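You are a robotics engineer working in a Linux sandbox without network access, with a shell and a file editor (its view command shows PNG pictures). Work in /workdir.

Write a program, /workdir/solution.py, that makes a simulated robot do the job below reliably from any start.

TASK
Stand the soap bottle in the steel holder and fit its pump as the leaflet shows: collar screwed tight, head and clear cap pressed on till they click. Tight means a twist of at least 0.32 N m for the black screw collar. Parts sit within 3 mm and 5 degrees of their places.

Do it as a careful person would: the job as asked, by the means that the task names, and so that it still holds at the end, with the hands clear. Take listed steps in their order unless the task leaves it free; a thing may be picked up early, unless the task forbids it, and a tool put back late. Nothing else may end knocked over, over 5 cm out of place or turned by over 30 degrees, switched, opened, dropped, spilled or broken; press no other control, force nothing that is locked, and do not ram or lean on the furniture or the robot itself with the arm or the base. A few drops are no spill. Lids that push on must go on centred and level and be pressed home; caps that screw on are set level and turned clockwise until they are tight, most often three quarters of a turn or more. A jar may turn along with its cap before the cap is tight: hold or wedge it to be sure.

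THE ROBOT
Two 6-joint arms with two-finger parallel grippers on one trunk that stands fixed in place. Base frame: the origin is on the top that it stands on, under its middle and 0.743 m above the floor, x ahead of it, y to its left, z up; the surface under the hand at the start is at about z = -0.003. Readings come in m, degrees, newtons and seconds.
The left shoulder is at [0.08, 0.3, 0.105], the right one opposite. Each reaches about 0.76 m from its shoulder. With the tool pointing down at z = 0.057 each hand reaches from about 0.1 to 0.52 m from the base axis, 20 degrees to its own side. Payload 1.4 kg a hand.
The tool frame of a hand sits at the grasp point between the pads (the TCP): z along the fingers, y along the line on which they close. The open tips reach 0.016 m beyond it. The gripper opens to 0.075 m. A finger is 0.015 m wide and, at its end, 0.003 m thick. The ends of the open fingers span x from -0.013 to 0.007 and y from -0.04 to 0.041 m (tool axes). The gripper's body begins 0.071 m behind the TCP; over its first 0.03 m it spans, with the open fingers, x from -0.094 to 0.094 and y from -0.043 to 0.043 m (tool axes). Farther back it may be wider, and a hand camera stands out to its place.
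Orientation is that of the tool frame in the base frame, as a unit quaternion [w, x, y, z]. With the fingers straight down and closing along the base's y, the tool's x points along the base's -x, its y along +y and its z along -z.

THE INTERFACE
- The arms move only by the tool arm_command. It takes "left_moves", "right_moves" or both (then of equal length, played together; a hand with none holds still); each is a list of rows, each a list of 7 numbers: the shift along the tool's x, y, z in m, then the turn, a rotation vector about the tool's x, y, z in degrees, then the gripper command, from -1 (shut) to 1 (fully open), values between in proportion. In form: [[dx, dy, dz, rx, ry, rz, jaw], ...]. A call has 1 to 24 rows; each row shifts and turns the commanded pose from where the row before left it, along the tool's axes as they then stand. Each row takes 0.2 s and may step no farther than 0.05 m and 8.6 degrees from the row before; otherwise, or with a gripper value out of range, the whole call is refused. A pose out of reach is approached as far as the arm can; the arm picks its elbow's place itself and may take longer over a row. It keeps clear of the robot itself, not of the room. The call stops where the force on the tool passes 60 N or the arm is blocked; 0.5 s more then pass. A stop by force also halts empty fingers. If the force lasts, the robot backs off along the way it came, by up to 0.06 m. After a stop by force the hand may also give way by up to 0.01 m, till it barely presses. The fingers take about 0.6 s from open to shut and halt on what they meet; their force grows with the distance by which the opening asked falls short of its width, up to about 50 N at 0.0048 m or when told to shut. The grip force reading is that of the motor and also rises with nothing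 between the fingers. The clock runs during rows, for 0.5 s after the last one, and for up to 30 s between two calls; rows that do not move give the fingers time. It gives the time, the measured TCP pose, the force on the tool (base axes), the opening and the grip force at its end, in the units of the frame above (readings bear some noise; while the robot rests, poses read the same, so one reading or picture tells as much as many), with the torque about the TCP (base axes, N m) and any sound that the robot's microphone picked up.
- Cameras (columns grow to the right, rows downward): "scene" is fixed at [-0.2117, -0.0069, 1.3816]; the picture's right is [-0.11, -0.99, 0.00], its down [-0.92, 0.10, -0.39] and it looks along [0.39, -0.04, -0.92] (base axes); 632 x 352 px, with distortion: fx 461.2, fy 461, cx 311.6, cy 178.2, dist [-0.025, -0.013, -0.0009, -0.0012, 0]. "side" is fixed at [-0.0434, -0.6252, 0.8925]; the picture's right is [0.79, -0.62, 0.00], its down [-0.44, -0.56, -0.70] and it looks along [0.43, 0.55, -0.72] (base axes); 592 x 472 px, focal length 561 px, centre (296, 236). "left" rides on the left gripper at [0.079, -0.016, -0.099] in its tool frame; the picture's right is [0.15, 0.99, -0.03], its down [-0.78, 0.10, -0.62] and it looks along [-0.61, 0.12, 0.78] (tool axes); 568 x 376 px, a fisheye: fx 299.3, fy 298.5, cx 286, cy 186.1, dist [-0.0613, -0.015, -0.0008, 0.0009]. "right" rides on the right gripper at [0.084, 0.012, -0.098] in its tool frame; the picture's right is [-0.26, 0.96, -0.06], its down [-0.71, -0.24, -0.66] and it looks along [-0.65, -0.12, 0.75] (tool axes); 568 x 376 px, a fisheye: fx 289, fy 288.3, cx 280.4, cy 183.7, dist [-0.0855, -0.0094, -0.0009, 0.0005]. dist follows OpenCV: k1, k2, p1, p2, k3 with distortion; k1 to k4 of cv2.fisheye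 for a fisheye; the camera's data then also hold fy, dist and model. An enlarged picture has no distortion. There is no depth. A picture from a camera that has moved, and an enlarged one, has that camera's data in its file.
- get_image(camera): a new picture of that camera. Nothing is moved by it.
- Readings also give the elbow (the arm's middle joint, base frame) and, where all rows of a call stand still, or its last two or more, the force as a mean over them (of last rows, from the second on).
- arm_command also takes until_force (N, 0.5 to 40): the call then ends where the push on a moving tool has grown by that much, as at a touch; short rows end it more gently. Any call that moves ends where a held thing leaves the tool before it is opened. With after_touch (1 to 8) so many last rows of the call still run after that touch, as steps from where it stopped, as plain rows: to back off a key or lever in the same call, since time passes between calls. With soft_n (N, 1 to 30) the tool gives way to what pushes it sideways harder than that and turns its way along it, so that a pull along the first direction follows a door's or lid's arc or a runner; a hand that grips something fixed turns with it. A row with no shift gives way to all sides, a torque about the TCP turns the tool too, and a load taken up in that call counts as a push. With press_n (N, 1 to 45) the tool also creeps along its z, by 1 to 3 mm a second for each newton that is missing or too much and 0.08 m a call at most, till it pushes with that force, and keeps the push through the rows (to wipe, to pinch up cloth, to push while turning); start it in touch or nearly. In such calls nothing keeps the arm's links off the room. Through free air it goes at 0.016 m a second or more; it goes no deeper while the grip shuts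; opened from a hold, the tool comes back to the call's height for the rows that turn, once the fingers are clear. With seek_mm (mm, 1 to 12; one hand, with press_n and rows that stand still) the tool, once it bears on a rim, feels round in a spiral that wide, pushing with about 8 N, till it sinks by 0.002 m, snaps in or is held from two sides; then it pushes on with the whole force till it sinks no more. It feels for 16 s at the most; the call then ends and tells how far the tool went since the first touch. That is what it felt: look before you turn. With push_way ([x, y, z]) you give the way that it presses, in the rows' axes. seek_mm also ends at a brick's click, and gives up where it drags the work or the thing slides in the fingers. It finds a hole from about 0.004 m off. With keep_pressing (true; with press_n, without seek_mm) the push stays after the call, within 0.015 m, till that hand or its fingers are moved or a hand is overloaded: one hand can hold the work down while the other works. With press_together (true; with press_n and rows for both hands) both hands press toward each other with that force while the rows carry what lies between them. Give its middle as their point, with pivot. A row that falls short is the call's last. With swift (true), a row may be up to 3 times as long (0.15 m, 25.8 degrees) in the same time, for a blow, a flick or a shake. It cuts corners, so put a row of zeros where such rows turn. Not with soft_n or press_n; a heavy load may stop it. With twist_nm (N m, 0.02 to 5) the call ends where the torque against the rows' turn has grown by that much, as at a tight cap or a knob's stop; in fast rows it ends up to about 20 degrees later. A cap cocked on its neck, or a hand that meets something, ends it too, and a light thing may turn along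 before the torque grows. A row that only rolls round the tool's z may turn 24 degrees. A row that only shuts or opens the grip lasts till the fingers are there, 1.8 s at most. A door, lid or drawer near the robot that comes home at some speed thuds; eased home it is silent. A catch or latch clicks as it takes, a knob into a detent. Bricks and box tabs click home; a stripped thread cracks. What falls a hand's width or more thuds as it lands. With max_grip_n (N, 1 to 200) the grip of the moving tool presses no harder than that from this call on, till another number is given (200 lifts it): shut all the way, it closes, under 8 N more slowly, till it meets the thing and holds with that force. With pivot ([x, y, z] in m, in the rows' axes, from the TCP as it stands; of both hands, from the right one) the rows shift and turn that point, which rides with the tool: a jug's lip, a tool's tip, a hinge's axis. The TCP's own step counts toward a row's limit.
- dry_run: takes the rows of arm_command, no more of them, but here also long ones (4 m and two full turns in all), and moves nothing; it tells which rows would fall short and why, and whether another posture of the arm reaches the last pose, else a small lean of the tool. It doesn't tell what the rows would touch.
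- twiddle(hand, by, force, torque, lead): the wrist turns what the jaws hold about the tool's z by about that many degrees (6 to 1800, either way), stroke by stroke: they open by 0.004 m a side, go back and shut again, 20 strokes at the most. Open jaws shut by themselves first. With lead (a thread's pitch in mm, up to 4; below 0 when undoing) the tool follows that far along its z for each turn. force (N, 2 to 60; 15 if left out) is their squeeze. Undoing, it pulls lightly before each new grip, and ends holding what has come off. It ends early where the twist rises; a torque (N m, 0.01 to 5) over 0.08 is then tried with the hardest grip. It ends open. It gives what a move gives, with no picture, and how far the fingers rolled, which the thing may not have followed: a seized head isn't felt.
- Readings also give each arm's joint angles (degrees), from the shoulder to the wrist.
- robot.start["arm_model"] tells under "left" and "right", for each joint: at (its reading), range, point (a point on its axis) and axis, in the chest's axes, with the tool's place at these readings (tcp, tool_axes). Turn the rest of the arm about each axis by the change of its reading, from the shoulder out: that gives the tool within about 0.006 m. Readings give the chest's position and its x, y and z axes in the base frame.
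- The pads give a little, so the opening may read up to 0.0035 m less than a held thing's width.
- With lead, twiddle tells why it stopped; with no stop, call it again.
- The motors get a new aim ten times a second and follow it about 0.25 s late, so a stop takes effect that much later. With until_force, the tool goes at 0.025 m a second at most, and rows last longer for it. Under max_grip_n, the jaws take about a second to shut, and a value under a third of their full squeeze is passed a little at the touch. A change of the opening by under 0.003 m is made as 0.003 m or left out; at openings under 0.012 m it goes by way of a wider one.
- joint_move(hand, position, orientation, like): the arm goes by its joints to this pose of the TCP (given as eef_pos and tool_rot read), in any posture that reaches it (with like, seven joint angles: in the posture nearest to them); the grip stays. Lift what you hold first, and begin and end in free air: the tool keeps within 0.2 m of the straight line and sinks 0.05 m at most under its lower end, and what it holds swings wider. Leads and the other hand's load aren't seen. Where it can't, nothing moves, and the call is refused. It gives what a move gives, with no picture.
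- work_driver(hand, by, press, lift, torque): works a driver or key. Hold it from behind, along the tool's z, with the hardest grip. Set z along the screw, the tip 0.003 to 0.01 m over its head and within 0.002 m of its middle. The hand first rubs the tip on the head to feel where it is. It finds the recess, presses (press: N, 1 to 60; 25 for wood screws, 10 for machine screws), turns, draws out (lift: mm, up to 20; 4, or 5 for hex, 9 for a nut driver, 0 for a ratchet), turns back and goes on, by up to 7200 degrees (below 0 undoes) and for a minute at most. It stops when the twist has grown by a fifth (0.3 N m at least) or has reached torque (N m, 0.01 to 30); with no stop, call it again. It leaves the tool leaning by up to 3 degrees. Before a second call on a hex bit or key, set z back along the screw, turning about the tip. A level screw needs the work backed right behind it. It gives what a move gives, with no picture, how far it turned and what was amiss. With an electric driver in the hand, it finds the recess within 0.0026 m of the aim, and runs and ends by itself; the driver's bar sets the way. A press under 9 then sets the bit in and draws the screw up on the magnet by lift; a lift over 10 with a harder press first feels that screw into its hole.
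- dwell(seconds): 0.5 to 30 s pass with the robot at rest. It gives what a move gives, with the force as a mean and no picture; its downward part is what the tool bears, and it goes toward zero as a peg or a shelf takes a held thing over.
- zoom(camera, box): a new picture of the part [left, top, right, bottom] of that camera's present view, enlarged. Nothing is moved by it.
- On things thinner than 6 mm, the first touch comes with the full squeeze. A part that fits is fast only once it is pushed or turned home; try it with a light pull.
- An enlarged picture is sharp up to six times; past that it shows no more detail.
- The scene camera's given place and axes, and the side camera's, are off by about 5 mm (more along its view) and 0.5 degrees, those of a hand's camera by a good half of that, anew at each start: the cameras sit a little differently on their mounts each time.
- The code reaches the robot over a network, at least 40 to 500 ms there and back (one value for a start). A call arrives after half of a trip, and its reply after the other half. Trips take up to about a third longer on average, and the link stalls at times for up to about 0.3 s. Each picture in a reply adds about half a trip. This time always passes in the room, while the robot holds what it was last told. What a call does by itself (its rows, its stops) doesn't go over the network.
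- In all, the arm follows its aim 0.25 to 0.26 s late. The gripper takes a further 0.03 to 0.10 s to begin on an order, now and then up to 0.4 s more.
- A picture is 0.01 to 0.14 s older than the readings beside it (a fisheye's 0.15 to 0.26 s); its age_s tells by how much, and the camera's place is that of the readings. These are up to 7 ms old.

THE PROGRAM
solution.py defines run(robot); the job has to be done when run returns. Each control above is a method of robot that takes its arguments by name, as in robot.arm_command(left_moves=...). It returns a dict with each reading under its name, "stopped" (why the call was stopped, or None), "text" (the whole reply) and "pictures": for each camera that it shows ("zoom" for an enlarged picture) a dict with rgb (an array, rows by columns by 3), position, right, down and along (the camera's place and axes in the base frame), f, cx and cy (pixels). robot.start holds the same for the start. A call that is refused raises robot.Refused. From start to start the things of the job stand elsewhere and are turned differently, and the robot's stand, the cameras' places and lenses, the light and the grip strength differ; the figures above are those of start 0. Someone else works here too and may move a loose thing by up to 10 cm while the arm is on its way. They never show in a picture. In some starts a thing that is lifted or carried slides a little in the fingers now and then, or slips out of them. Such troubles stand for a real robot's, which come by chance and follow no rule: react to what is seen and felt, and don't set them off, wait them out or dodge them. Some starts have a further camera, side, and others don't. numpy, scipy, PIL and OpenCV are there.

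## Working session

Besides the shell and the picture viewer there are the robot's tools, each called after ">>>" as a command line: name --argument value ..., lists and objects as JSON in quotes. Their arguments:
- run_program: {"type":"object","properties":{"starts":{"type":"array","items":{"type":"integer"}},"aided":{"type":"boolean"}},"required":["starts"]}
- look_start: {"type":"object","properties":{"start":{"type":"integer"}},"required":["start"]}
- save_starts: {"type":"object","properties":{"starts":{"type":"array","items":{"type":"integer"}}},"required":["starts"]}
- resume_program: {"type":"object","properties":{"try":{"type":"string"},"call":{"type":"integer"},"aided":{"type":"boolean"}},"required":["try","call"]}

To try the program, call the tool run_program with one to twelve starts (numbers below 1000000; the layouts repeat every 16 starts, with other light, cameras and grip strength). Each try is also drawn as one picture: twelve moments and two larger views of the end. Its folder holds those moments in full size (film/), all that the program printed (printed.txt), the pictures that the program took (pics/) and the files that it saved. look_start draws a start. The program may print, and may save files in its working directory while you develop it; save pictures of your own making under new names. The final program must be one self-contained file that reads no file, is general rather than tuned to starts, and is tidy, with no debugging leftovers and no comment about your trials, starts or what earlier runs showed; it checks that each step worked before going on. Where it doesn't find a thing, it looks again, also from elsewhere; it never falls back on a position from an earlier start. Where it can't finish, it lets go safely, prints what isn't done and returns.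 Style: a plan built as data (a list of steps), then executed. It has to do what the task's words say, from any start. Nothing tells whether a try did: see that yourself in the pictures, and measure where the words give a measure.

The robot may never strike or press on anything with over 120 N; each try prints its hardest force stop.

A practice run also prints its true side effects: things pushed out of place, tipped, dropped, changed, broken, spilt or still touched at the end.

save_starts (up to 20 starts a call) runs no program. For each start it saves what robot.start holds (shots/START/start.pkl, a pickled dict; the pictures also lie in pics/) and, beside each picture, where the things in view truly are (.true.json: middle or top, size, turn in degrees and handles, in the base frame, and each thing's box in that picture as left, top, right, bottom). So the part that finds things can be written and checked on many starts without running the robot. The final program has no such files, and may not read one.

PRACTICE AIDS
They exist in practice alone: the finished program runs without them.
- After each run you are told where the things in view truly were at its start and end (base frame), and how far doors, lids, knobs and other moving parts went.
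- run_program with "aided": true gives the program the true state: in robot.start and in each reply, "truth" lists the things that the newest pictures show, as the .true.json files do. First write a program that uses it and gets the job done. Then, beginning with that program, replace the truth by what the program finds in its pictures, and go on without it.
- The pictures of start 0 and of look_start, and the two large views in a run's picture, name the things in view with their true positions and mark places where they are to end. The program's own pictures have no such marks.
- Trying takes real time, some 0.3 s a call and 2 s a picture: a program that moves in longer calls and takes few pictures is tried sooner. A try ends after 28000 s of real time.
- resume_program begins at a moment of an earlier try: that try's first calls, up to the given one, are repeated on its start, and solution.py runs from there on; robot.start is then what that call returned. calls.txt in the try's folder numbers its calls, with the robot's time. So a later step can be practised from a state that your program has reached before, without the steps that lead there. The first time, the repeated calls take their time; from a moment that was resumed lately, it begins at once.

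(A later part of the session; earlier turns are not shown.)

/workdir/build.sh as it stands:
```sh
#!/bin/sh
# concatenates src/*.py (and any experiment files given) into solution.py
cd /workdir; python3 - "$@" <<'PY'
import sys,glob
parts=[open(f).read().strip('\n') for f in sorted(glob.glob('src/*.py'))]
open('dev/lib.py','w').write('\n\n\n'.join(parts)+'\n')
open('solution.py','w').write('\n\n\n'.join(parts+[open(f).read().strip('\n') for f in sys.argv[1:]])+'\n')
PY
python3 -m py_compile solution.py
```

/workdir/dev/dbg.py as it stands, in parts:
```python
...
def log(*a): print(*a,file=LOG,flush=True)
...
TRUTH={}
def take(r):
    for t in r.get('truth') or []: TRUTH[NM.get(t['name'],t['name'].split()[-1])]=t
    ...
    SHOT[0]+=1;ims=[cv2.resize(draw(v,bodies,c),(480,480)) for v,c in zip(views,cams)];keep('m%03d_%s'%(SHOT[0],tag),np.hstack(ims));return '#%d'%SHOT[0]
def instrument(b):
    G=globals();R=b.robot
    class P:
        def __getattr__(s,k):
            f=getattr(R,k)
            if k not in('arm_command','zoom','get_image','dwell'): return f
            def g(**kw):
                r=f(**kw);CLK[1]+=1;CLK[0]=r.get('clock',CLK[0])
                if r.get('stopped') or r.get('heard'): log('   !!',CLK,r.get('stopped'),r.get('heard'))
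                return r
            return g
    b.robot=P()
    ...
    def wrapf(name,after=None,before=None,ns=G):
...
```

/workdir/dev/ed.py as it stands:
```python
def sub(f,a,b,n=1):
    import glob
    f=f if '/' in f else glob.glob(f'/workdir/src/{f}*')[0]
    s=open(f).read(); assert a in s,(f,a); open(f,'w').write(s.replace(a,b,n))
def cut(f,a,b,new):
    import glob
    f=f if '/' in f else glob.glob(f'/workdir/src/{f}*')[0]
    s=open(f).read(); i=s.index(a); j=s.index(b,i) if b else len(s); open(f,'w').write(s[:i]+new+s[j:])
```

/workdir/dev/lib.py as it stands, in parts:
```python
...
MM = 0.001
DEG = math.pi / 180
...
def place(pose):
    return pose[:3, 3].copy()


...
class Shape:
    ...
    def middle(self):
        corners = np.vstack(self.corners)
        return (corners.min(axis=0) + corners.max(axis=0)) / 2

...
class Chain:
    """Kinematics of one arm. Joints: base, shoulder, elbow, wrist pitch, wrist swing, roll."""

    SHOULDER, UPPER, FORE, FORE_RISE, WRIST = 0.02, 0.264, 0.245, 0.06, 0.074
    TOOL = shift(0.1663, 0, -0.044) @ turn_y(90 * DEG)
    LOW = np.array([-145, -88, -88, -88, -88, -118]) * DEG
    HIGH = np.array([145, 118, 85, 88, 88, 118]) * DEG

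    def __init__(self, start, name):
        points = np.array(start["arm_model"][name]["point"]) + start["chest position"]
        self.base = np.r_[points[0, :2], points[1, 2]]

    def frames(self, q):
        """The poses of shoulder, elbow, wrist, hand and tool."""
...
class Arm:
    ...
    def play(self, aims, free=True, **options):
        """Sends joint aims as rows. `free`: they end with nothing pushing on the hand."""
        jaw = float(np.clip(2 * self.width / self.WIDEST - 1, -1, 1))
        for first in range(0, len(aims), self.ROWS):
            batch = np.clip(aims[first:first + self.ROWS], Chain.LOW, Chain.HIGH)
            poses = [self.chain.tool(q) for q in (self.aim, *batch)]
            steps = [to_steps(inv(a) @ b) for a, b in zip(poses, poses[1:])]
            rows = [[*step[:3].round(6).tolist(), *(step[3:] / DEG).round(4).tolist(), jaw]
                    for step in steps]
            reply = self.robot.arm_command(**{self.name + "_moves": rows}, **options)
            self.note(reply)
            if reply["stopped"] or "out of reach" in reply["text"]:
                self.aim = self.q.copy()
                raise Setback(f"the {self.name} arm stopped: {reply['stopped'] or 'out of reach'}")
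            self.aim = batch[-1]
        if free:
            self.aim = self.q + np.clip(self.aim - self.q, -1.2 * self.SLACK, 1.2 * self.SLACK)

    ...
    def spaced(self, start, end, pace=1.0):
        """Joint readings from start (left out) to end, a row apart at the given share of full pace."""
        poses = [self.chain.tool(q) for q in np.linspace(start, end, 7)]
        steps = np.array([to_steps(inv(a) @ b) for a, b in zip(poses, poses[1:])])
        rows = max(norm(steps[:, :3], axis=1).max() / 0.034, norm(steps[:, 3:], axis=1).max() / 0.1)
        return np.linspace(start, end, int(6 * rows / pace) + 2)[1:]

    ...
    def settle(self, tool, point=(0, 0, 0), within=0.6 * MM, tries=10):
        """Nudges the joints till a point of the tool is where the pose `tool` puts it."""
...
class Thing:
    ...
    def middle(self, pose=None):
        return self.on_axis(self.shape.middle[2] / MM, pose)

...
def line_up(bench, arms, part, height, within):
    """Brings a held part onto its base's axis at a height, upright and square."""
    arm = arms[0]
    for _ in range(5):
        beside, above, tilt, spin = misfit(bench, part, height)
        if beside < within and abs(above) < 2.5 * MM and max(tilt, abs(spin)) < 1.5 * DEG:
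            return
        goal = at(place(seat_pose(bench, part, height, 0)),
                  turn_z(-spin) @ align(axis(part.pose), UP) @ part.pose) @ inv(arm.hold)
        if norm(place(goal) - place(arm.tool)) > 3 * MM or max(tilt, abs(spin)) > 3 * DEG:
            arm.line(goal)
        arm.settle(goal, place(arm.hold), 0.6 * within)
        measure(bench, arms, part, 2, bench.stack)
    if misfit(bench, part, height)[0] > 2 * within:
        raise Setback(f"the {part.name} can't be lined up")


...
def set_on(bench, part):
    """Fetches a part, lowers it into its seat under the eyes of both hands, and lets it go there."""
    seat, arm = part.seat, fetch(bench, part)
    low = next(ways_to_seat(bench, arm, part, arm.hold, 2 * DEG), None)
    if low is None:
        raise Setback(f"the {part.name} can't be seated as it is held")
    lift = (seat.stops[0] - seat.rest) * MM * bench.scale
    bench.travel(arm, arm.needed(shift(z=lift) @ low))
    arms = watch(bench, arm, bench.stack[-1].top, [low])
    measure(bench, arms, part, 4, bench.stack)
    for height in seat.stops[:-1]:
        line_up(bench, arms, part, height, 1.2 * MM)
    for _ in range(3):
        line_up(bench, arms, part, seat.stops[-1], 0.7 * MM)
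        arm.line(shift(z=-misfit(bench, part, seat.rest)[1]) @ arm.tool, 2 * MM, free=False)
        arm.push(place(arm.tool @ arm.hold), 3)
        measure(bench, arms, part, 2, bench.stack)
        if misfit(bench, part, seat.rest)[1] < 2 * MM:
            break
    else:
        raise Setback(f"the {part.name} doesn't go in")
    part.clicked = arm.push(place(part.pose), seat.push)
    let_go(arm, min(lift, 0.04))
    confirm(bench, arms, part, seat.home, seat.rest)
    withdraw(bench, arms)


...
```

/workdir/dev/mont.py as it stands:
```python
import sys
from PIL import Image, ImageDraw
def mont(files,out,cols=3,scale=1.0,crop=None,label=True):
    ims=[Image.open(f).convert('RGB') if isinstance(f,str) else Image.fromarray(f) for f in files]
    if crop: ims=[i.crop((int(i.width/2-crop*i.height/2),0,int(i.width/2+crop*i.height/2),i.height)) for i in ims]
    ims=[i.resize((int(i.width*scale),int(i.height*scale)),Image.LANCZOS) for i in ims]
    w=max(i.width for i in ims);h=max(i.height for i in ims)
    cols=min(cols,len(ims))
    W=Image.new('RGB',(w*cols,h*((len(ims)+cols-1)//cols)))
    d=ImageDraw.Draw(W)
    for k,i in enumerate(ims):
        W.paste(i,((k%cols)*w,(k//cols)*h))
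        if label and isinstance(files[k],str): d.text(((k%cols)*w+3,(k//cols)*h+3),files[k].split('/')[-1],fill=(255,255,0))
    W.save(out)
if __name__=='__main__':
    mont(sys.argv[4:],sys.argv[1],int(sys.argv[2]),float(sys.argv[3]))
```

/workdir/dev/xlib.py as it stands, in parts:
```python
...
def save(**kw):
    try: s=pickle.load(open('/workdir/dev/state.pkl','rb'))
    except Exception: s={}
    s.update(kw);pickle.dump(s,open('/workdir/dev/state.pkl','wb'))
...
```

```bash
cd /workdir; cut -c1-200 runs/029_start10/log.txt; cat runs/029_start17/log.txt
```

```text
== set_on bottle [89.8, 57] cpu 23
  recog 63 bottle #1 [0.68 0.59] sup 228 True [357. 140.  48.] t0 h20
 plan bottle left direct q [-29.  15.  10.  63. -12.  80.] lean 12
  meas 69 bottle #2 sc [0.64]  at [356.  139.7  46.2] t1 hold [10.2 -3.  52.1]
  meas 71 bottle #3 sc [0.6]  at [356.2 139.   45. ] t1 hold [ 3.9  1.2 29.1]
  meas 73 bottle #4 sc [0.5]  at [355.2 138.9  45.4] t1 hold [-0.2  0.8  6.1]
  gripped 42.9
  meas 81 bottle #5 sc [0.58]  at [353.8 138.   84.7] t2 hold [-1.1  0.2  6. ]
 watch ('left', array([-60.,  20.,  -7.,  66.,  -7.,  36.])) ('right', array([ 74., -81.,  74.,  34., -14.,  99.]))
  meas 89 bottle #6 sc [0.61 0.58] [0.72 0.76] side 1.3 z 48.1 tilt 0.6 spin 0.1 hold [0.3 0.1 8.1]
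  meas 101 bottle #7 sc [0.61 0.58] [0.75 0.8 ] side 1.9 z 52.2 tilt 0.3 spin 0.2 hold [0.1 0.1 8.3]
  meas 105 bottle #8 sc [0.64 0.58] [0.73 0.83] side 0.9 z 50.8 tilt 0.2 spin 0.2 hold [-0.   0.1  8.4]
  meas 118 bottle #9 sc [0.63 0.63] [0.78 0.81] side 1.1 z 35.6 tilt 0.3 spin 0.4 hold [0.  0.2 8.3]
  meas 130 bottle #10 sc [0.62 0.64] [0.79 0.83] side 1.5 z 37.2 tilt 0.1 spin 0.1 hold [0.  0.2 8.3]
  meas 142 bottle #11 sc [0.63 0.65] [0.79 0.84] side 0.8 z 35.3 tilt 0.0 spin -0.0 hold [-0.   0.2  8.4]
  meas 147 bottle #12 sc [0.62 0.64] [0.79 0.83] side 0.9 z 35.3 tilt 0.1 spin -0.0 hold [-0.   0.2  8.3]
  meas 151 bottle #13 sc [0.62 0.64] [0.79 0.82] side 0.7 z 35.3 tilt 0.2 spin -0.1 hold [-0.   0.2  8.3]
  push 153 3  F [-1.9  2.3 -0.9]
  meas 155 bottle #14 sc [0.64 0.59] [0.79 0.82] side 0.8 z 10.5 tilt 0.2 spin -0.1 hold [-0.   0.2  8.3]
  push 157 4  F [ 1.  -1.2  4.7]
  meas 163 bottle #15 sc [0.64 0.63] [0.76 0.82] side 0.8 z 10.4 tilt 0.0 spin -0.3 hold [ 9.7 -1.9 46. ]
TRUE holder[256 -18   6] y171 t0 bottle[ 0  0 47] y-99 t0 pump[ 92 220  64] y-2 t0 collar[  69 -257    5] y64 t0 head[  10 -154    2] y-69 t0 cap[ -33 -243   10] y108 t90
== set_on pump [204.9, 172] cpu 29
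  recog 179 pump #16 [0.77 0.7 ] sup 243 True [347. 202.  69.] t0 h61
 plan pump left direct q [-18.  -7.  22.  50.  -1.  -1.] lean 23
  meas 182 pump #17 sc [0.78]  at [346.6 200.2  65.9] t0 hold [18.8 -2.6 46.2]
  meas 184 pump #18 sc [0.75]  at [346.9 199.3  65.5] t0 hold [ 8.6  1.2 25.8]
  meas 186 pump #19 sc [0.79]  at [347.9 200.6  65.7] t0 hold [-0.8  2.   7.5]
  gripped 16.2
  meas 193 pump #20 sc [0.78]  at [347.3 202.2 179.3] t1 hold [1.  0.2 8.3]
 watch ('left', array([-59.,  12., -26.,  77.,   0.,  -1.])) ('right', array([ 87., -49.,  57.,  28., -38.,  27.]))
  meas 201 pump #21 sc [0.73 0.5 ] [0.57 0.68] side 3.0 z 219.4 tilt 1.0 spin -0.0 hold [1.1 0.1 8.2]
  meas 212 pump #22 sc [0.74 0.47] [0.57 0.7 ] side 2.3 z 217.9 tilt 0.1 spin -0.0 hold [1.1 0.1 8.3]
  meas 216 pump #23 sc [0.75 0.46] [0.59 0.73] side 1.5 z 217.9 tilt 0.1 spin -0.0 hold [1.  0.1 8.3]
  meas 219 pump #24 sc [0.74 0.49] [0.57 0.69] side 1.4 z 217.2 tilt 0.1 spin -0.0 hold [1.  0.1 8.3]
  meas 227 pump #25 sc [0.73 0.5 ] [0.59 0.71] side 1.4 z 218.0 tilt 0.2 spin -0.0 hold [1.  0.1 8.3]
  meas 230 pump #26 sc [0.73 0.48] [0.58 0.72] side 1.5 z 218.2 tilt 0.1 spin -0.0 hold [1.  0.1 8.3]
  meas 243 pump #27 sc [0.69 0.35] [0.62 0.67] side 1.3 z 143.0 tilt 0.3 spin -0.0 hold [1.3 0.1 7.9]
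  meas 249 pump #28 sc [0.69 0.41] [0.62 0.69] side 0.4 z 142.7 tilt 0.2 spin -0.0 hold [1.4 0.1 7.9]
  push 251 3  F [ 0.1 -0.5  3.3]
  meas 253 pump #29 sc [0.78 0.66] [0.6  0.71] side 1.1 z 106.2 tilt 0.5 spin -0.0 hold [1.3 0.  7.9]
  push 255 4  F [-0.6  0.   2.5]
  meas 261 pump #30 sc [0.75 0.69] [0.59 0.71] side 0.8 z 106.2 tilt 0.5 spin -0.0 hold [21.1 -0.2 45.5]
TRUE holder[256 -18   6] y171 t0 bottle[ 0  0 47] y-99 t0 pump[-1  0 72] y-45 t0 collar[  69 -257    5] y64 t0 head[  10 -154    2] y-69 t0 cap[ -33 -243   10] y108 t90
== set_on collar [305.7, 269] cpu 35
  recog 275 collar #31 [0.72 0.65] sup 238 True [ 316. -278.    9.] t0 h-5
 plan collar right direct q [ 5. 23. 15. 62.  1.  3.] lean 12
  meas 278 collar #32 sc [0.72]  at [ 312.5 -281.1    6.7] t0 hold [-6.9 -3.1 49.4]
  meas 280 collar #33 sc [0.71]  at [ 312.  -281.3    6.5] t0 hold [-2.7 -0.  28.7]
  meas 282 collar #34 sc [0.69]  at [ 312.  -281.4    6.7] t0 hold [1.3 0.5 6.8]
  gripped 36.2
  meas 285 collar #35 sc [0.74]  at [ 311.2 -281.2   56.4] t2 hold [1.2 0.  5.5]
 watch ('right', array([ 70.,  12., -10.,  84., -11., -91.])) ('left', array([-91., -83.,  68.,  31.,  32., -56.]))
  meas 296 collar #36 sc [0.67 0.59] [0.69 0.53] side 3.0 z 57.9 tilt 0.6 spin -0.0 hold [1.2 0.  5.4]
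  meas 309 collar #37 sc [0.65 0.64] [0.68 0.56] side 1.4 z 55.7 tilt 0.3 spin -0.0 hold [ 1.3 -0.   5.3]
  meas 315 collar #38 sc [0.62 0.62] [0.67 0.6 ] side 0.4 z 55.5 tilt 0.3 spin -0.0 hold [1.3 0.1 5.1]
  meas 328 collar #39 sc [0.66 0.56] [0.71 0.53] side 1.0 z 5.8 tilt 0.8 spin -0.0 hold [ 1.4 -0.   5.2]
  meas 336 collar #40 sc [0.63 0.62] [0.71 0.58] side 1.0 z 6.7 tilt 0.4 spin -0.0 hold [ 1.3 -0.   5.2]
  meas 348 collar #41 sc [0.65 0.63] [0.71 0.67] side 0.3 z 6.3 tilt 0.6 spin -0.0 hold [1.5 0.  5.1]
  push 350 3  F [0.4 0.5 0.7]
  meas 352 collar #42 sc [0.64 0.41] [0.78 0.66] side 0.5 z -5.7 tilt 0.4 spin -0.0 hold [1.8 0.1 4.9]
  push 353 3  F [ 1.4 -0.9  2.6]
  meas 359 collar #43 sc [0.64 0.59] [0.79 0.63] side 0.5 z -5.1 tilt 0.2 spin -0.0 hold [-4.2  0.4 43.2]
TRUE holder[256 -18   6] y171 t0 bottle[ 0 -1 47] y-99 t0 pump[ 0 -1 72] y-44 t0 collar[  0  -1 108] y-136 t0 head[  10 -154    2] y-69 t0 cap[ -29 -243   10] y14 t90
== screw_tight collar [410.2, 366] cpu 40
 screw right arc 180 helper [-29.  12.  39.  16. -46. -31.]
  push 377 20  F [-1.6 -1.4 22.4]
  meas 381 collar #44 sc [0.68] [0.78] side 0.7 z -5.6 tilt 0.4 spin -0.0 hold [ 8.6 -1.6 53.5]
  meas 384 collar #45 sc [0.62] [0.8] side 1.3 z -5.5 tilt 0.1 spin -0.0 hold [-0.4  1.9  6.8]
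  gripped 35.9
  stroke 408 False 8 13 17 8 15 10 10 12 12 15 11 8 8 9 7 15 14 4 11 7 7 F [ 0.3 -2.1  0.4]
  meas 414 collar #46 sc [0.63] [0.79] side 1.3 z -7.0 tilt 0.3 spin -0.0 hold [ 3.4 -2.   9.7]
  gripped 35.9
  stroke 441 False 13 6 11 10 13 14 16 12 13 8 8 14 16 8 14 13 10 12 9 10 8 F [-0.9 -4.7  0.2]
  meas 447 collar #47 sc [0.63] [0.81] side 1.0 z -8.3 tilt 0.2 spin -0.0 hold [2.5 0.1 9.5]
  gripped 35.9
  stroke 473 False 11 8 11 14 10 10 9 12 13 9 8 15 9 12 11 10 14 11 15 10 10 F [-0.6 -3.1 -0.7]
  meas 479 collar #48 sc [0.63] [0.8] side 0.9 z -9.6 tilt 0.2 spin -0.0 hold [ 2.6 -0.9  7.3]
  gripped 35.9
  stroke 502 False 12 12 11 13 6 12 14 10 11 15 9 14 13 12 13 10 13 11 8 6 7 F [-1.2 -5.1  0.5]
  meas 508 collar #49 sc [0.62] [0.79] side 1.1 z -11.2 tilt 0.5 spin -0.0 hold [2.3 0.1 7.8]
  gripped 35.9
  stroke 531 False 1 11 8 10 13 8 10 8 11 15 12 8 15 9 10 10 10 9 9 6 13 F [-1.9 -5.9  0.2]
  meas 537 collar #50 sc [0.62] [0.77] side 0.9 z -12.4 tilt 0.4 spin -0.0 hold [3.4 2.4 8.2]
  gripped 35.9
  stroke 546 True 3 9 14 13 15 24 71 F [6.7 6.6 3.9]
  meas 554 collar #51 sc [0.63] [0.8] side 1.0 z -13.4 tilt 0.2 spin -0.0 hold [14.  -1.3 50.9]
TRUE holder[256 -18   6] y171 t0 bottle[ 0  0 47] y-101 t0 pump[ 0  0 72] y-46 t0 collar[  0   0 100] y-2 t0 head[  10 -154    2] y-69 t0 cap[ -29 -243   10] y14 t90
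== set_on head [644.0, 563] cpu 43
  recog 570 head #52 [0.36 0.09] sup -22 True [ 271. -167.   22.] t86 h-76
INSPECT FAILED head
  recog 582 head #53 [0.72 0.63] sup 146 True [ 267. -227.    9.] t0 h117
 plan head right direct q [21. 15. 25. 59.  0. -2.] lean 11
  meas 585 head #54 sc [0.76]  at [ 262.6 -230.8    7. ] t0 hold [-1.5 -2.2 48.3]
  meas 587 head #55 sc [0.78]  at [ 262.4 -232.2    6.6] t0 hold [-4.8 -0.5 28.9]
  meas 589 head #56 sc [0.77]  at [ 262.5 -232.5    6.5] t0 hold [-0.5 -0.3  7.5]
  gripped 18.9
  meas 595 head #57 sc [0.75]  at [ 262.7 -232.4   45.2] t1 hold [1.2 0.1 7. ]
 watch ('right', array([  70.,   10.,   -9.,   84.,  -11., -100.])) ('left', array([-11.,   6.,  29.,  64., -74.,   8.]))
  meas 605 head #58 sc [0.68 0.53] [0.51 0.42] side 0.6 z 63.7 tilt 0.3 spin -2.7 hold [1.5 0.2 6.8]
  meas 618 head #59 sc [0.71 0.56] [0.52 0.6 ] side 1.1 z 58.2 tilt 0.4 spin 0.2 hold [1.1 0.1 7.3]
  meas 621 head #60 sc [0.71 0.57] [0.58 0.61] side 1.7 z 42.9 tilt 0.4 spin 0.2 hold [0.8 0.1 7.7]
  meas 626 head #61 sc [0.71 0.67] [0.57 0.6 ] side 0.4 z 43.2 tilt 0.1 spin -0.1 hold [0.8 0.1 7.6]
  push 628 3  F [ 0.2 -1.2  1.5]
  meas 630 head #62 sc [0.72 0.65] [0.62 0.63] side 0.1 z 39.5 tilt 0.4 spin -1.8 hold [0.8 0.1 7.6]
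  push 635 18  F [-0.5 -1.9 16.3]
  meas 641 head #63 sc [0.75 0.55] [0.63 0.67] side 0.1 z 34.6 tilt 1.2 spin -2.4 hold [-3.7  1.7 29. ]
TRUE holder[256 -18   6] y171 t0 bottle[ 1  0 47] y-99 t0 pump[ 0  0 72] y-44 t0 collar[  1   0 100] y0 t0 head[  3   0 144] y80 t1 cap[ -29 -243   10] y14 t90
== press_on head [751.3, 647] cpu 50
.3))
                 ~~~~~~~~~~~~~~~^^^^^^^^^^^^^^^^^^^^^^^^^^^^^^^^^^^^^^
  File "solution.py", line 1074, in look_from
    self.travel(arm, q)
    ~~~~~~~~~~~^^^^^^^^
  File "solution.py", line 1048, in travel
    arm.follow(arm.spaced(arm.q, stop, 0.5 if arm.load else 1.0))
    ~~~~~~~~~~^^^^^^^^^^^^^^^^^^^^^^^^^^^^^^^^^^^^^^^^^^^^^^^^^^^
  File "solution.py", line 746, in follow
    self.play(aims, free)
    ~~~~~~~~~^^^^^^^^^^^^
  File "solution.py", line 730, in play
    reply = self.robot.arm_command(**{self.name + "_moves": rows}, **options)
  File "solution.py", line 1787, in g
    r=f(**kw);CLK[1]+=1;CLK[0]=r.get('clock',CLK[0])
           ~~~~~~~~~~~~^^
Refused: row 1 steps farther than a row can; nothing moved

TRUE holder[256 -18   6] y171 t0 bottle[ 1  0 47] y-99 t0 pump[ 0  0 72] y-44 t0 collar[  1   0 100] y0 t0 head[  3   0 144] y80 t1 cap[ -29 -243   10] y14 t90
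Traceback (most recent call last):
  File "solution.py", line 1844, in run
    calibrate(b);b.off=b.things['board'].middle()-TRUTH['board']['centre']
                                                  ~~~~~^^^^^^^^^
KeyError: 'board'

TRUE holder[336 -64  15] y-175 t0 bottle[ 60 156  45] y-167 t0 pump[ 78 248  65] y6 t0 collar[  51 -132    5] y173 t0 head[-119 -100   -5] y-117 t0 cap[ -78 -226   11] y170 t90
```

```bash
cd /workdir; cat > dev/m.py <<'EOF'
import sys,glob; sys.path.insert(0,'dev')
from mont import mont
r,s=sys.argv[1].split('_');d=glob.glob(f'runs/{int(r):03d}_start{s}')[0]
mont([glob.glob(f'{d}/m{int(k):03d}_*')[0] for k in sys.argv[4:]],'v/a.png',int(sys.argv[2]),float(sys.argv[3]))
EOF
python3 dev/m.py 29_10 2 0.7 9 23 39 46 60 63
```

```text
(no output)
```

View /workdir/v/a.png

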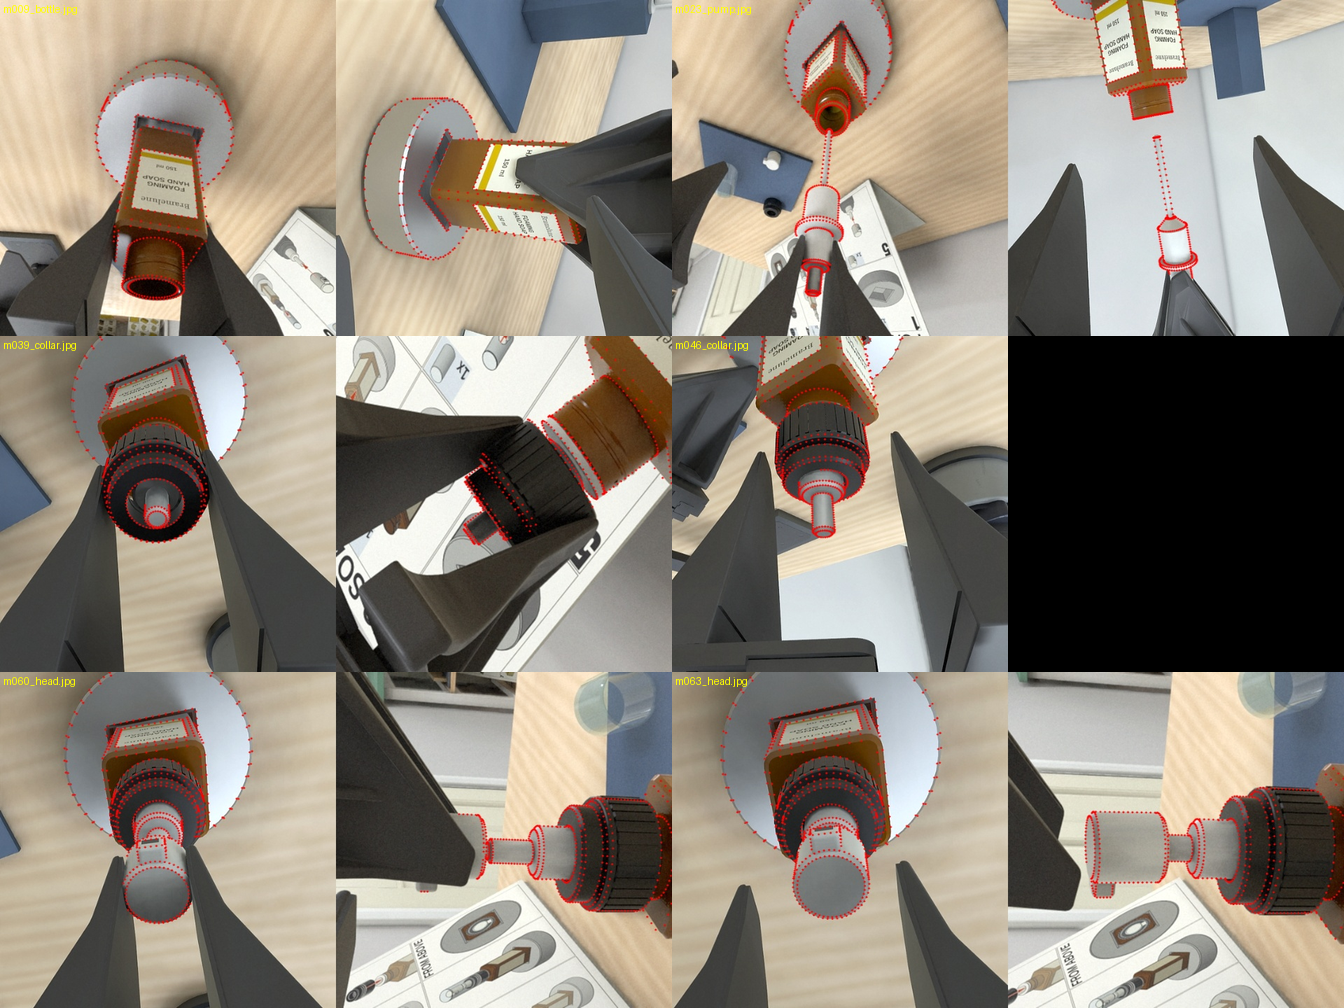

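```bash
cd /workdir; python3 - <<'EOF'
import sys; sys.path.insert(0,'/workdir/dev')
from ed import *
sub('55','''        for first in range(0, len(aims), self.ROWS):
            batch = np.clip(aims[first:first + self.ROWS], Chain.LOW, Chain.HIGH)
''','''        aims = np.clip(aims, Chain.LOW, Chain.HIGH)
        aims = np.vstack([self.spaced(start, end, 1.38) for start, end in zip([self.aim, *aims], aims)])
        for first in range(0, len(aims), self.ROWS):
            batch = aims[first:first + self.ROWS]
''')
sub('55','LOW = np.array([-145, -88,','LOW = np.array([-145, -55,')
sub('88','line_up(bench, arms, part, height, 1.2 * MM)','line_up(bench, arms, part, height, (3 if height == seat.stops[0] else 1.2) * MM)')
sub('88','seat.stops[-1], 0.7 * MM)','seat.stops[-1], 1.0 * MM)')
sub('88','arm.settle(goal, place(arm.hold), 0.6 * within)','arm.settle(goal, place(arm.hold), 0.5 * within, 6)')
sub('/workdir/dev/x15.py',"b.off=b.things['board'].middle()-TRUTH['board']['centre']","b.off=b.things['holder'].middle()-TRUTH['holder']['centre']")
sub('/workdir/dev/x15.py',"instrument(b)","instrument(b);take(robot.start)")
EOF
./build.sh dev/dbg.py dev/x15.py
```

```text
(no output)
```

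>>> run_program --starts '[16,17,18,19,20,21,22,23]' --aided true

```text
start 16: the program ran to its end; ended at 141 s after 85 calls; force stops 0; side effects: pump bottle is still touched; picture: runs/030_start16/film.png
truly, at the start (base frame, m): steel holder middle [0.275, -0.044, 0.013], turned 173.0 degrees; hand soap bottle middle [0.352, 0.167, 0.059], turned 123.0 degrees; foaming pump middle [0.367, 0.249, 0.079], turned -65.0 degrees; black screw collar middle [0.41, -0.272, 0.018], turned 59.0 degrees; white pump head middle [0.319, -0.281, 0.016], turned -8.0 degrees; clear cap middle [0.457, -0.185, 0.016], turned 21.0 degrees; bottle board middle [0.326, 0.211, 0.053], turned -85.0 degrees; cap board middle [0.349, -0.264, 0.001], turned -57.0 degrees; pump leaflet middle [0.588, -0.317, 0.132], turned -84.0 degrees
truly, at the end (base frame, m): steel holder middle [0.275, -0.044, 0.013], turned 173.0 degrees; hand soap bottle middle [0.277, -0.041, 0.107], turned 84.0 degrees; foaming pump middle [0.367, 0.249, 0.079], turned -65.0 degrees; black screw collar middle [0.41, -0.272, 0.018], turned 59.0 degrees; white pump head middle [0.319, -0.281, 0.016], turned -8.0 degrees; clear cap middle [0.457, -0.185, 0.016], turned 21.0 degrees; cap board middle [0.349, -0.264, 0.001], turned -57.0 degrees; bottle board middle [0.326, 0.211, 0.053], turned -85.0 degrees; pump leaflet middle [0.588, -0.317, 0.132], turned -84.0 degrees

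start 17: the program ran to its end; ended at 161 s after 85 calls; force stops 0; side effects: pump bottle is still touched; picture: runs/030_start17/film.png
truly, at the start (base frame, m): steel holder middle [0.336, -0.064, 0.015], turned -175.0 degrees; hand soap bottle middle [0.396, 0.092, 0.06], turned -167.0 degrees; foaming pump middle [0.414, 0.184, 0.08], turned 6.0 degrees; black screw collar middle [0.387, -0.196, 0.02], turned 173.0 degrees; white pump head middle [0.217, -0.164, 0.01], turned -117.0 degrees; clear cap middle [0.258, -0.29, 0.026], turned 170.0 degrees; cap board middle [0.339, -0.243, 0.003], turned -95.0 degrees; bottle board middle [0.37, 0.152, 0.054], turned -92.0 degrees; pump leaflet middle [0.55, -0.424, 0.126], turned -87.0 degrees
truly, at the end (base frame, m): steel holder middle [0.336, -0.064, 0.015], turned -175.0 degrees; hand soap bottle middle [0.338, -0.065, 0.102], turned -175.0 degrees; foaming pump middle [0.414, 0.184, 0.08], turned 6.0 degrees; black screw collar middle [0.387, -0.196, 0.02], turned 173.0 degrees; white pump head middle [0.217, -0.164, 0.01], turned -117.0 degrees; clear cap middle [0.258, -0.29, 0.026], turned 170.0 degrees; cap board middle [0.339, -0.243, 0.003], turned -95.0 degrees; bottle board middle [0.37, 0.152, 0.054], turned -92.0 degrees; pump leaflet middle [0.55, -0.424, 0.126], turned -87.0 degrees

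start 18: the program ran to its end; ended at 160 s after 89 calls; force stops 0; side effects: pump bottle is still touched; picture: runs/030_start18/film.png
truly, at the start (base frame, m): steel holder middle [0.351, -0.006, 0.006], turned -74.0 degrees; hand soap bottle middle [0.336, 0.203, 0.05], turned 54.0 degrees; foaming pump middle [0.416, 0.17, 0.069], turned -89.0 degrees; black screw collar middle [0.237, -0.155, 0.007], turned -178.0 degrees; white pump head middle [0.324, -0.214, 0.009], turned 141.0 degrees; clear cap middle [0.189, -0.201, 0.009], turned 74.0 degrees; cap board middle [0.293, -0.261, -0.005], turned -121.0 degrees; bottle board middle [0.369, 0.145, 0.044], turned -100.0 degrees; pump leaflet middle [0.563, -0.413, 0.114], turned -98.0 degrees
truly, at the end (base frame, m): steel holder middle [0.351, -0.006, 0.006], turned -74.0 degrees; hand soap bottle middle [0.349, -0.007, 0.094], turned 16.0 degrees; foaming pump middle [0.416, 0.17, 0.069], turned -89.0 degrees; black screw collar middle [0.237, -0.155, 0.007], turned -178.0 degrees; white pump head middle [0.324, -0.214, 0.009], turned 141.0 degrees; clear cap middle [0.189, -0.201, 0.009], turned 74.0 degrees; bottle board middle [0.369, 0.145, 0.044], turned -100.0 degrees; cap board middle [0.293, -0.261, -0.005], turned -121.0 degrees

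start 19: the program ran to its end; ended at 145 s after 88 calls; force stops 0; side effects: pump bottle is still touched; picture: runs/030_start19/film.png
truly, at the start (base frame, m): steel holder middle [0.347, -0.025, 0.01], turned -172.0 degrees; hand soap bottle middle [0.398, 0.126, 0.054], turned -74.0 degrees; foaming pump middle [0.379, 0.215, 0.074], turned -2.0 degrees; black screw collar middle [0.324, -0.324, 0.014], turned -112.0 degrees; white pump head middle [0.385, -0.224, 0.004], turned 2.0 degrees; clear cap middle [0.188, -0.305, 0.012], turned 0.0 degrees; pump leaflet middle [0.533, -0.291, 0.135], turned -95.0 degrees; bottle board middle [0.336, 0.181, 0.048], turned -89.0 degrees; cap board middle [0.31, -0.314, -0.002], turned -89.0 degrees
truly, at the end (base frame, m): steel holder middle [0.347, -0.025, 0.01], turned -172.0 degrees; hand soap bottle middle [0.345, -0.024, 0.102], turned -171.0 degrees; foaming pump middle [0.379, 0.215, 0.074], turned -2.0 degrees; black screw collar middle [0.324, -0.324, 0.014], turned -112.0 degrees; white pump head middle [0.385, -0.224, 0.004], turned 2.0 degrees; clear cap middle [0.188, -0.305, 0.012], turned 0.0 degrees; bottle board middle [0.336, 0.181, 0.048], turned -89.0 degrees; cap board middle [0.31, -0.314, -0.002], turned -89.0 degrees; pump leaflet middle [0.533, -0.291, 0.135], turned -95.0 degrees

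start 20: the program ran to its end; ended at 167 s after 135 calls; force stops 0; side effects: the hand isn't clear of pump bottle; picture: runs/030_start20/film.png
truly, at the start (base frame, m): steel holder middle [0.254, -0.098, 0.007], turned -3.0 degrees; hand soap bottle middle [0.34, 0.076, 0.052], turned -168.0 degrees; foaming pump middle [0.287, 0.14, 0.071], turned 82.0 degrees; black screw collar middle [0.253, -0.311, 0.012], turned -106.0 degrees; white pump head middle [0.283, -0.347, 0.01], turned 135.0 degrees; clear cap middle [0.34, -0.309, 0.018], turned 85.0 degrees; pump leaflet middle [0.507, -0.356, 0.128], turned -91.0 degrees; cap board middle [0.282, -0.344, -0.005], turned -91.0 degrees; bottle board middle [0.259, 0.093, 0.045], turned -68.0 degrees
truly, at the end (base frame, m): steel holder middle [0.254, -0.098, 0.007], turned -3.0 degrees; hand soap bottle middle [0.254, -0.098, 0.055], turned 176.0 degrees; foaming pump middle [0.287, 0.14, 0.071], turned 82.0 degrees; black screw collar middle [0.253, -0.311, 0.012], turned -106.0 degrees; white pump head middle [0.283, -0.347, 0.01], turned 135.0 degrees; clear cap middle [0.34, -0.309, 0.018], turned 85.0 degrees; bottle board middle [0.259, 0.093, 0.045], turned -68.0 degrees; cap board middle [0.282, -0.344, -0.005], turned -91.0 degrees; pump leaflet middle [0.507, -0.356, 0.128], turned -91.0 degrees

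start 21: the program ran to its end; ended at 134 s after 87 calls; force stops 0; side effects: pump bottle is still touched; picture: runs/030_start21/film.png
truly, at the start (base frame, m): steel holder middle [0.269, -0.022, 0.01], turned -45.0 degrees; hand soap bottle middle [0.317, 0.114, 0.055], turned 4.0 degrees; foaming pump middle [0.371, 0.209, 0.075], turned -115.0 degrees; black screw collar middle [0.221, -0.213, 0.015], turned -38.0 degrees; white pump head middle [0.294, -0.299, 0.012], turned 9.0 degrees; clear cap middle [0.317, -0.22, 0.021], turned -17.0 degrees; pump leaflet middle [0.509, -0.394, 0.131], turned -82.0 degrees; bottle board middle [0.325, 0.178, 0.049], turned -93.0 degrees; cap board middle [0.271, -0.274, -0.002], turned -100.0 degrees
truly, at the end (base frame, m): steel holder middle [0.269, -0.022, 0.01], turned -45.0 degrees; hand soap bottle middle [0.268, -0.022, 0.102], turned -45.0 degrees; foaming pump middle [0.371, 0.209, 0.075], turned -115.0 degrees; black screw collar middle [0.221, -0.213, 0.015], turned -38.0 degrees; white pump head middle [0.294, -0.299, 0.012], turned 9.0 degrees; clear cap middle [0.317, -0.22, 0.021], turned -17.0 degrees; bottle board middle [0.325, 0.178, 0.049], turned -93.0 degrees; cap board middle [0.271, -0.274, -0.002], turned -100.0 degrees; pump leaflet middle [0.509, -0.394, 0.131], turned -82.0 degrees

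start 22: the program ran to its end; ended at 179 s after 129 calls; force stops 0; side effects: none; picture: runs/030_start22/film.png
truly, at the start (base frame, m): steel holder middle [0.319, -0.071, 0.016], turned 158.0 degrees; hand soap bottle middle [0.318, 0.104, 0.062], turned -115.0 degrees; foaming pump middle [0.387, 0.162, 0.082], turned -25.0 degrees; black screw collar middle [0.223, -0.276, 0.021], turned 145.0 degrees; white pump head middle [0.265, -0.331, 0.018], turned -179.0 degrees; clear cap middle [0.303, -0.338, 0.026], turned 80.0 degrees; pump leaflet middle [0.546, -0.339, 0.14], turned -91.0 degrees; bottle board middle [0.337, 0.135, 0.055], turned -99.0 degrees; cap board middle [0.256, -0.321, 0.003], turned -79.0 degrees
truly, at the end (base frame, m): steel holder middle [0.319, -0.071, 0.016], turned 158.0 degrees; hand soap bottle middle [0.319, -0.071, 0.065], turned -113.0 degrees; foaming pump middle [0.387, 0.162, 0.082], turned -25.0 degrees; black screw collar middle [0.223, -0.276, 0.021], turned 145.0 degrees; white pump head middle [0.265, -0.331, 0.018], turned -179.0 degrees; clear cap middle [0.303, -0.338, 0.026], turned 80.0 degrees; cap board middle [0.256, -0.321, 0.003], turned -79.0 degrees

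start 23: the program ran to its end; ended at 148 s after 96 calls; force stops 0; side effects: pump bottle is still touched; picture: runs/030_start23/film.png
truly, at the start (base frame, m): steel holder middle [0.361, -0.139, 0.013], turned 38.0 degrees; hand soap bottle middle [0.356, 0.115, 0.056], turned 127.0 degrees; foaming pump middle [0.351, 0.181, 0.075], turned -14.0 degrees; black screw collar middle [0.34, -0.281, 0.018], turned 177.0 degrees; white pump head middle [0.428, -0.333, 0.008], turned -151.0 degrees; clear cap middle [0.249, -0.304, 0.024], turned -20.0 degrees; cap board middle [0.318, -0.336, 0.002], turned -84.0 degrees; bottle board middle [0.317, 0.141, 0.05], turned -77.0 degrees; pump leaflet middle [0.556, -0.378, 0.123], turned -86.0 degrees
truly, at the end (base frame, m): steel holder middle [0.361, -0.139, 0.013], turned 38.0 degrees; hand soap bottle middle [0.359, -0.141, 0.104], turned 127.0 degrees; foaming pump middle [0.351, 0.181, 0.075], turned -14.0 degrees; black screw collar middle [0.34, -0.281, 0.018], turned 177.0 degrees; white pump head middle [0.428, -0.333, 0.008], turned -151.0 degrees; clear cap middle [0.249, -0.304, 0.024], turned -20.0 degrees; cap board middle [0.318, -0.336, 0.002], turned -84.0 degrees; pump leaflet middle [0.556, -0.378, 0.123], turned -86.0 degrees; bottle board middle [0.317, 0.141, 0.05], turned -77.0 degrees
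```

```bash
cd /workdir; for s in 16 17 18 19 20 21 22 23; do echo $s $(grep -B1 -A0 '^$' runs/030_start$s/log.txt | tail -2 | cut -c1-150); done; tail -12 runs/030_start16/log.txt | cut -c1-160; grep meas runs/030_start20/log.txt | tail -3;  grep -v '^  File\|^    ' runs/030_start22/log.txt | tail -8 | cut -c1-200
```

```text
16 <run_path>.Setback: the right arm stopped: out of reach
17 <run_path>.Setback: the right arm stopped: out of reach
18 <run_path>.Setback: the right arm stopped: out of reach
19 <run_path>.Setback: the right arm stopped: out of reach
20 <run_path>.Setback: the bottle sits 5.3 mm aside, 0.4 mm high and 1 degrees off
21 <run_path>.Setback: the right arm stopped: out of reach
22 <run_path>.Setback: the left arm stopped: out of reach
23 <run_path>.Setback: the right arm stopped: out of reach
    ~~~~~~~~~~~^^^^^^^^
  File "solution.py", line 1050, in travel
    arm.follow(arm.spaced(arm.q, stop, 0.5 if arm.load else 1.0))
    ~~~~~~~~~~^^^^^^^^^^^^^^^^^^^^^^^^^^^^^^^^^^^^^^^^^^^^^^^^^^^
  File "solution.py", line 748, in follow
    self.play(aims, free)
    ~~~~~~~~~^^^^^^^^^^^^
  File "solution.py", line 736, in play
    raise Setback(f"the {self.name} arm stopped: {reply['stopped'] or 'out of reach'}")
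<run_path>.Setback: the right arm stopped: out of reach

TRUE holder[275 -44  13] y173 t0 bottle[ 2  3 94] y84 t1 pump[ 92 293  66] y-65 t0 collar[ 135 -228    5] y59 t0 head[  44 -237    3] y-8 t0 cap[ 182 -141    3]
  meas 119 bottle #9 sc [0.56 0.56] [0.77 0.8 ] side 0.8 z 36.1 tilt 0.5 spin -0.4 hold [-0.7  0.7  7.9]
  meas 123 bottle #10 sc [0.6 0.5] [0.78 0.83] side 1.4 z 10.7 tilt 0.9 spin -0.7 hold [-0.6  0.4  7.9]
  meas 131 bottle #11 sc [0.43 0.63] [0.77 0.26] side 5.3 z 10.9 tilt 1.0 spin 1.4 hold [20.3 -3.5 62.5]
  push 109 3  F [ 0.3 -2.6  0.4]
  meas 111 bottle #10 sc [0.63 0.65] [0.75 0.73] side 0.9 z 11.4 tilt 0.1 spin -0.2 hold [1.  0.2 8. ]
  push 113 4  F [-1.2  0.5  1.7]
  meas 119 bottle #11 sc [0.67 0.68] [0.77 0.8 ] side 0.9 z 10.6 tilt 0.1 spin -0.2 hold [14.5  1.3 57.1]
:
<run_path>.Setback: the left arm stopped: out of reach

TRUE holder[319 -71  16] y158 t0 bottle[ 0  0 49] y-113 t0 pump[ 68 233  66] y-25 t0 collar[ -96 -205    5] y145 t0 head[ -54 -260    2] y-179 t0 cap[ -16 -267   10] y80 t90
```

```bash
cd /workdir; python3 dev/m.py 30_20 2 0.7 10 11; python3 - <<'EOF'
import sys; sys.path.insert(0,'/workdir/dev')
from ed import *
sub('/workdir/dev/dbg.py',"                return r\n            return g","                if 'out of reach' in r['text']: log('   OOR',[l for l in r['text'].split('\\n') if 'reach' in l or 'joint' in l],len(kw.get('left_moves') or kw['right_moves']),LAST.get('goal'))\n                return r\n            return g")
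sub('/workdir/dev/dbg.py',"    TQ=[]\n","    wrapf('travel',None,lambda b,a,q:LAST.update(goal=((a.q/DEG).round(),(q/DEG).round())),ns=Bench)\n    TQ=[]\n")
EOF
./build.sh dev/dbg.py dev/x15.py
```

```text
(no output)
```

View /workdir/v/a.png

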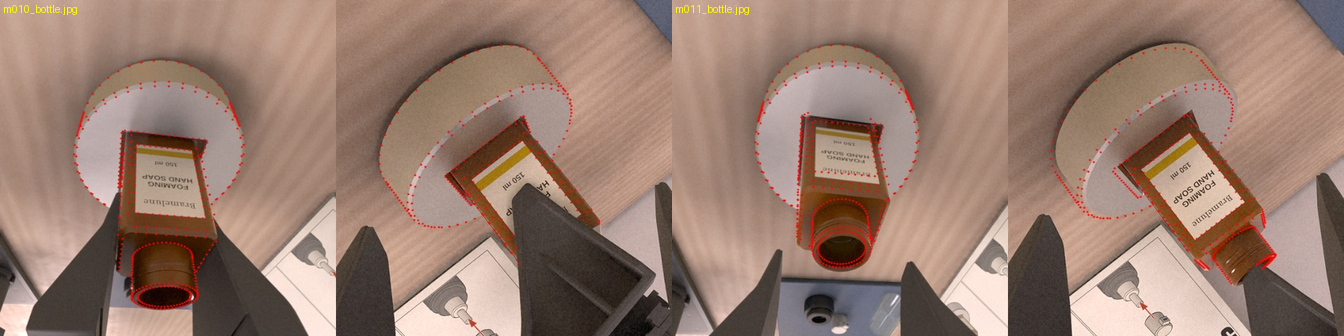

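>>> run_program --starts '[16,22]' --aided true

```text
start 16: the program ran to its end; ended at 209 s after 134 calls; force stops 0; side effects: pump engine is still touched; picture: runs/031_start16/film.png
truly, at the start (base frame, m): steel holder middle [0.275, -0.044, 0.013], turned 173.0 degrees; hand soap bottle middle [0.352, 0.167, 0.059], turned 123.0 degrees; foaming pump middle [0.367, 0.249, 0.079], turned -65.0 degrees; black screw collar middle [0.41, -0.272, 0.018], turned 59.0 degrees; white pump head middle [0.319, -0.281, 0.016], turned -8.0 degrees; clear cap middle [0.457, -0.185, 0.016], turned 21.0 degrees; bottle board middle [0.326, 0.211, 0.053], turned -85.0 degrees; cap board middle [0.349, -0.264, 0.001], turned -57.0 degrees; pump leaflet middle [0.588, -0.317, 0.132], turned -84.0 degrees
truly, at the end (base frame, m): steel holder middle [0.275, -0.044, 0.013], turned 173.0 degrees; hand soap bottle middle [0.275, -0.043, 0.062], turned 83.0 degrees; foaming pump middle [0.271, -0.042, 0.199], turned -113.0 degrees; black screw collar middle [0.41, -0.272, 0.018], turned 59.0 degrees; white pump head middle [0.319, -0.281, 0.016], turned -8.0 degrees; clear cap middle [0.457, -0.185, 0.016], turned 21.0 degrees; cap board middle [0.349, -0.264, 0.001], turned -57.0 degrees; bottle board middle [0.326, 0.21, 0.053], turned -85.0 degrees

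start 22: the program ran to its end; ended at 173 s after 129 calls; force stops 0; side effects: none; picture: runs/031_start22/film.png
truly, at the start (base frame, m): steel holder middle [0.319, -0.071, 0.016], turned 158.0 degrees; hand soap bottle middle [0.318, 0.104, 0.062], turned -115.0 degrees; foaming pump middle [0.387, 0.162, 0.082], turned -25.0 degrees; black screw collar middle [0.223, -0.276, 0.021], turned 145.0 degrees; white pump head middle [0.265, -0.331, 0.018], turned -179.0 degrees; clear cap middle [0.303, -0.338, 0.026], turned 80.0 degrees; pump leaflet middle [0.546, -0.339, 0.14], turned -91.0 degrees; bottle board middle [0.337, 0.135, 0.055], turned -99.0 degrees; cap board middle [0.256, -0.321, 0.003], turned -79.0 degrees
truly, at the end (base frame, m): steel holder middle [0.319, -0.071, 0.016], turned 158.0 degrees; hand soap bottle middle [0.319, -0.071, 0.065], turned -112.0 degrees; foaming pump middle [0.387, 0.162, 0.082], turned -25.0 degrees; black screw collar middle [0.223, -0.276, 0.021], turned 145.0 degrees; white pump head middle [0.265, -0.331, 0.018], turned -179.0 degrees; clear cap middle [0.303, -0.338, 0.026], turned 80.0 degrees; cap board middle [0.256, -0.321, 0.003], turned -79.0 degrees
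```

```bash
cd /workdir; grep -h "OOR\|watch" runs/031*/log.txt
```

```text
 watch ('left', array([-58.,  27., -20.,  74.,  -7.,  33.])) ('right', array([  7., -30.,  47.,  58.,  40., -68.]))
   OOR ['left_joint angles: [57.4, 17.4, 0.0, 55.9, 77.7, 90.6, 5.1]', 'right_joint angles: [-46.0, -46.8, 0.0, 61.8, 87.0, 88.3, -0.6]', 'right hand out of reach, approached as far as the arm can: row 1 (row 1: joint 4 at its end (1 is at the shoulder); short by 0.022 m and 6.0 degrees)', "right joints allow a turn about the tool's z of: [110.0, -110.0]"] 24 (array([-46., -26., -14.,  69.,   1.,  -0.]), array([ 93., -27.,  44.,  45., -58.,  57.]))
 watch ('left', array([-57.,  41., -43.,  78.,   6., -30.])) ('right', array([ -9.,  15.,  41.,  50.,  75., -17.]))
   OOR ['left_joint angles: [-43.8, -44.9, 0.0, 60.1, 87.6, 91.8, 0.5]', 'left hand out of reach, approached as far as the arm can: row 1 (row 1: joint 4 at its end (1 is at the shoulder); short by 0.025 m and 7.0 degrees)', 'right_joint angles: [-45.8, -25.8, 0.0, 75.6, 69.9, 89.1, -0.5]', "left joints allow a turn about the tool's z of: [110.0, -110.0]"] 24 (array([-56.,  37., -38.,  74.,   5., -30.]), array([ 45., -25., -15.,  70.,   0.,   0.]))
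```

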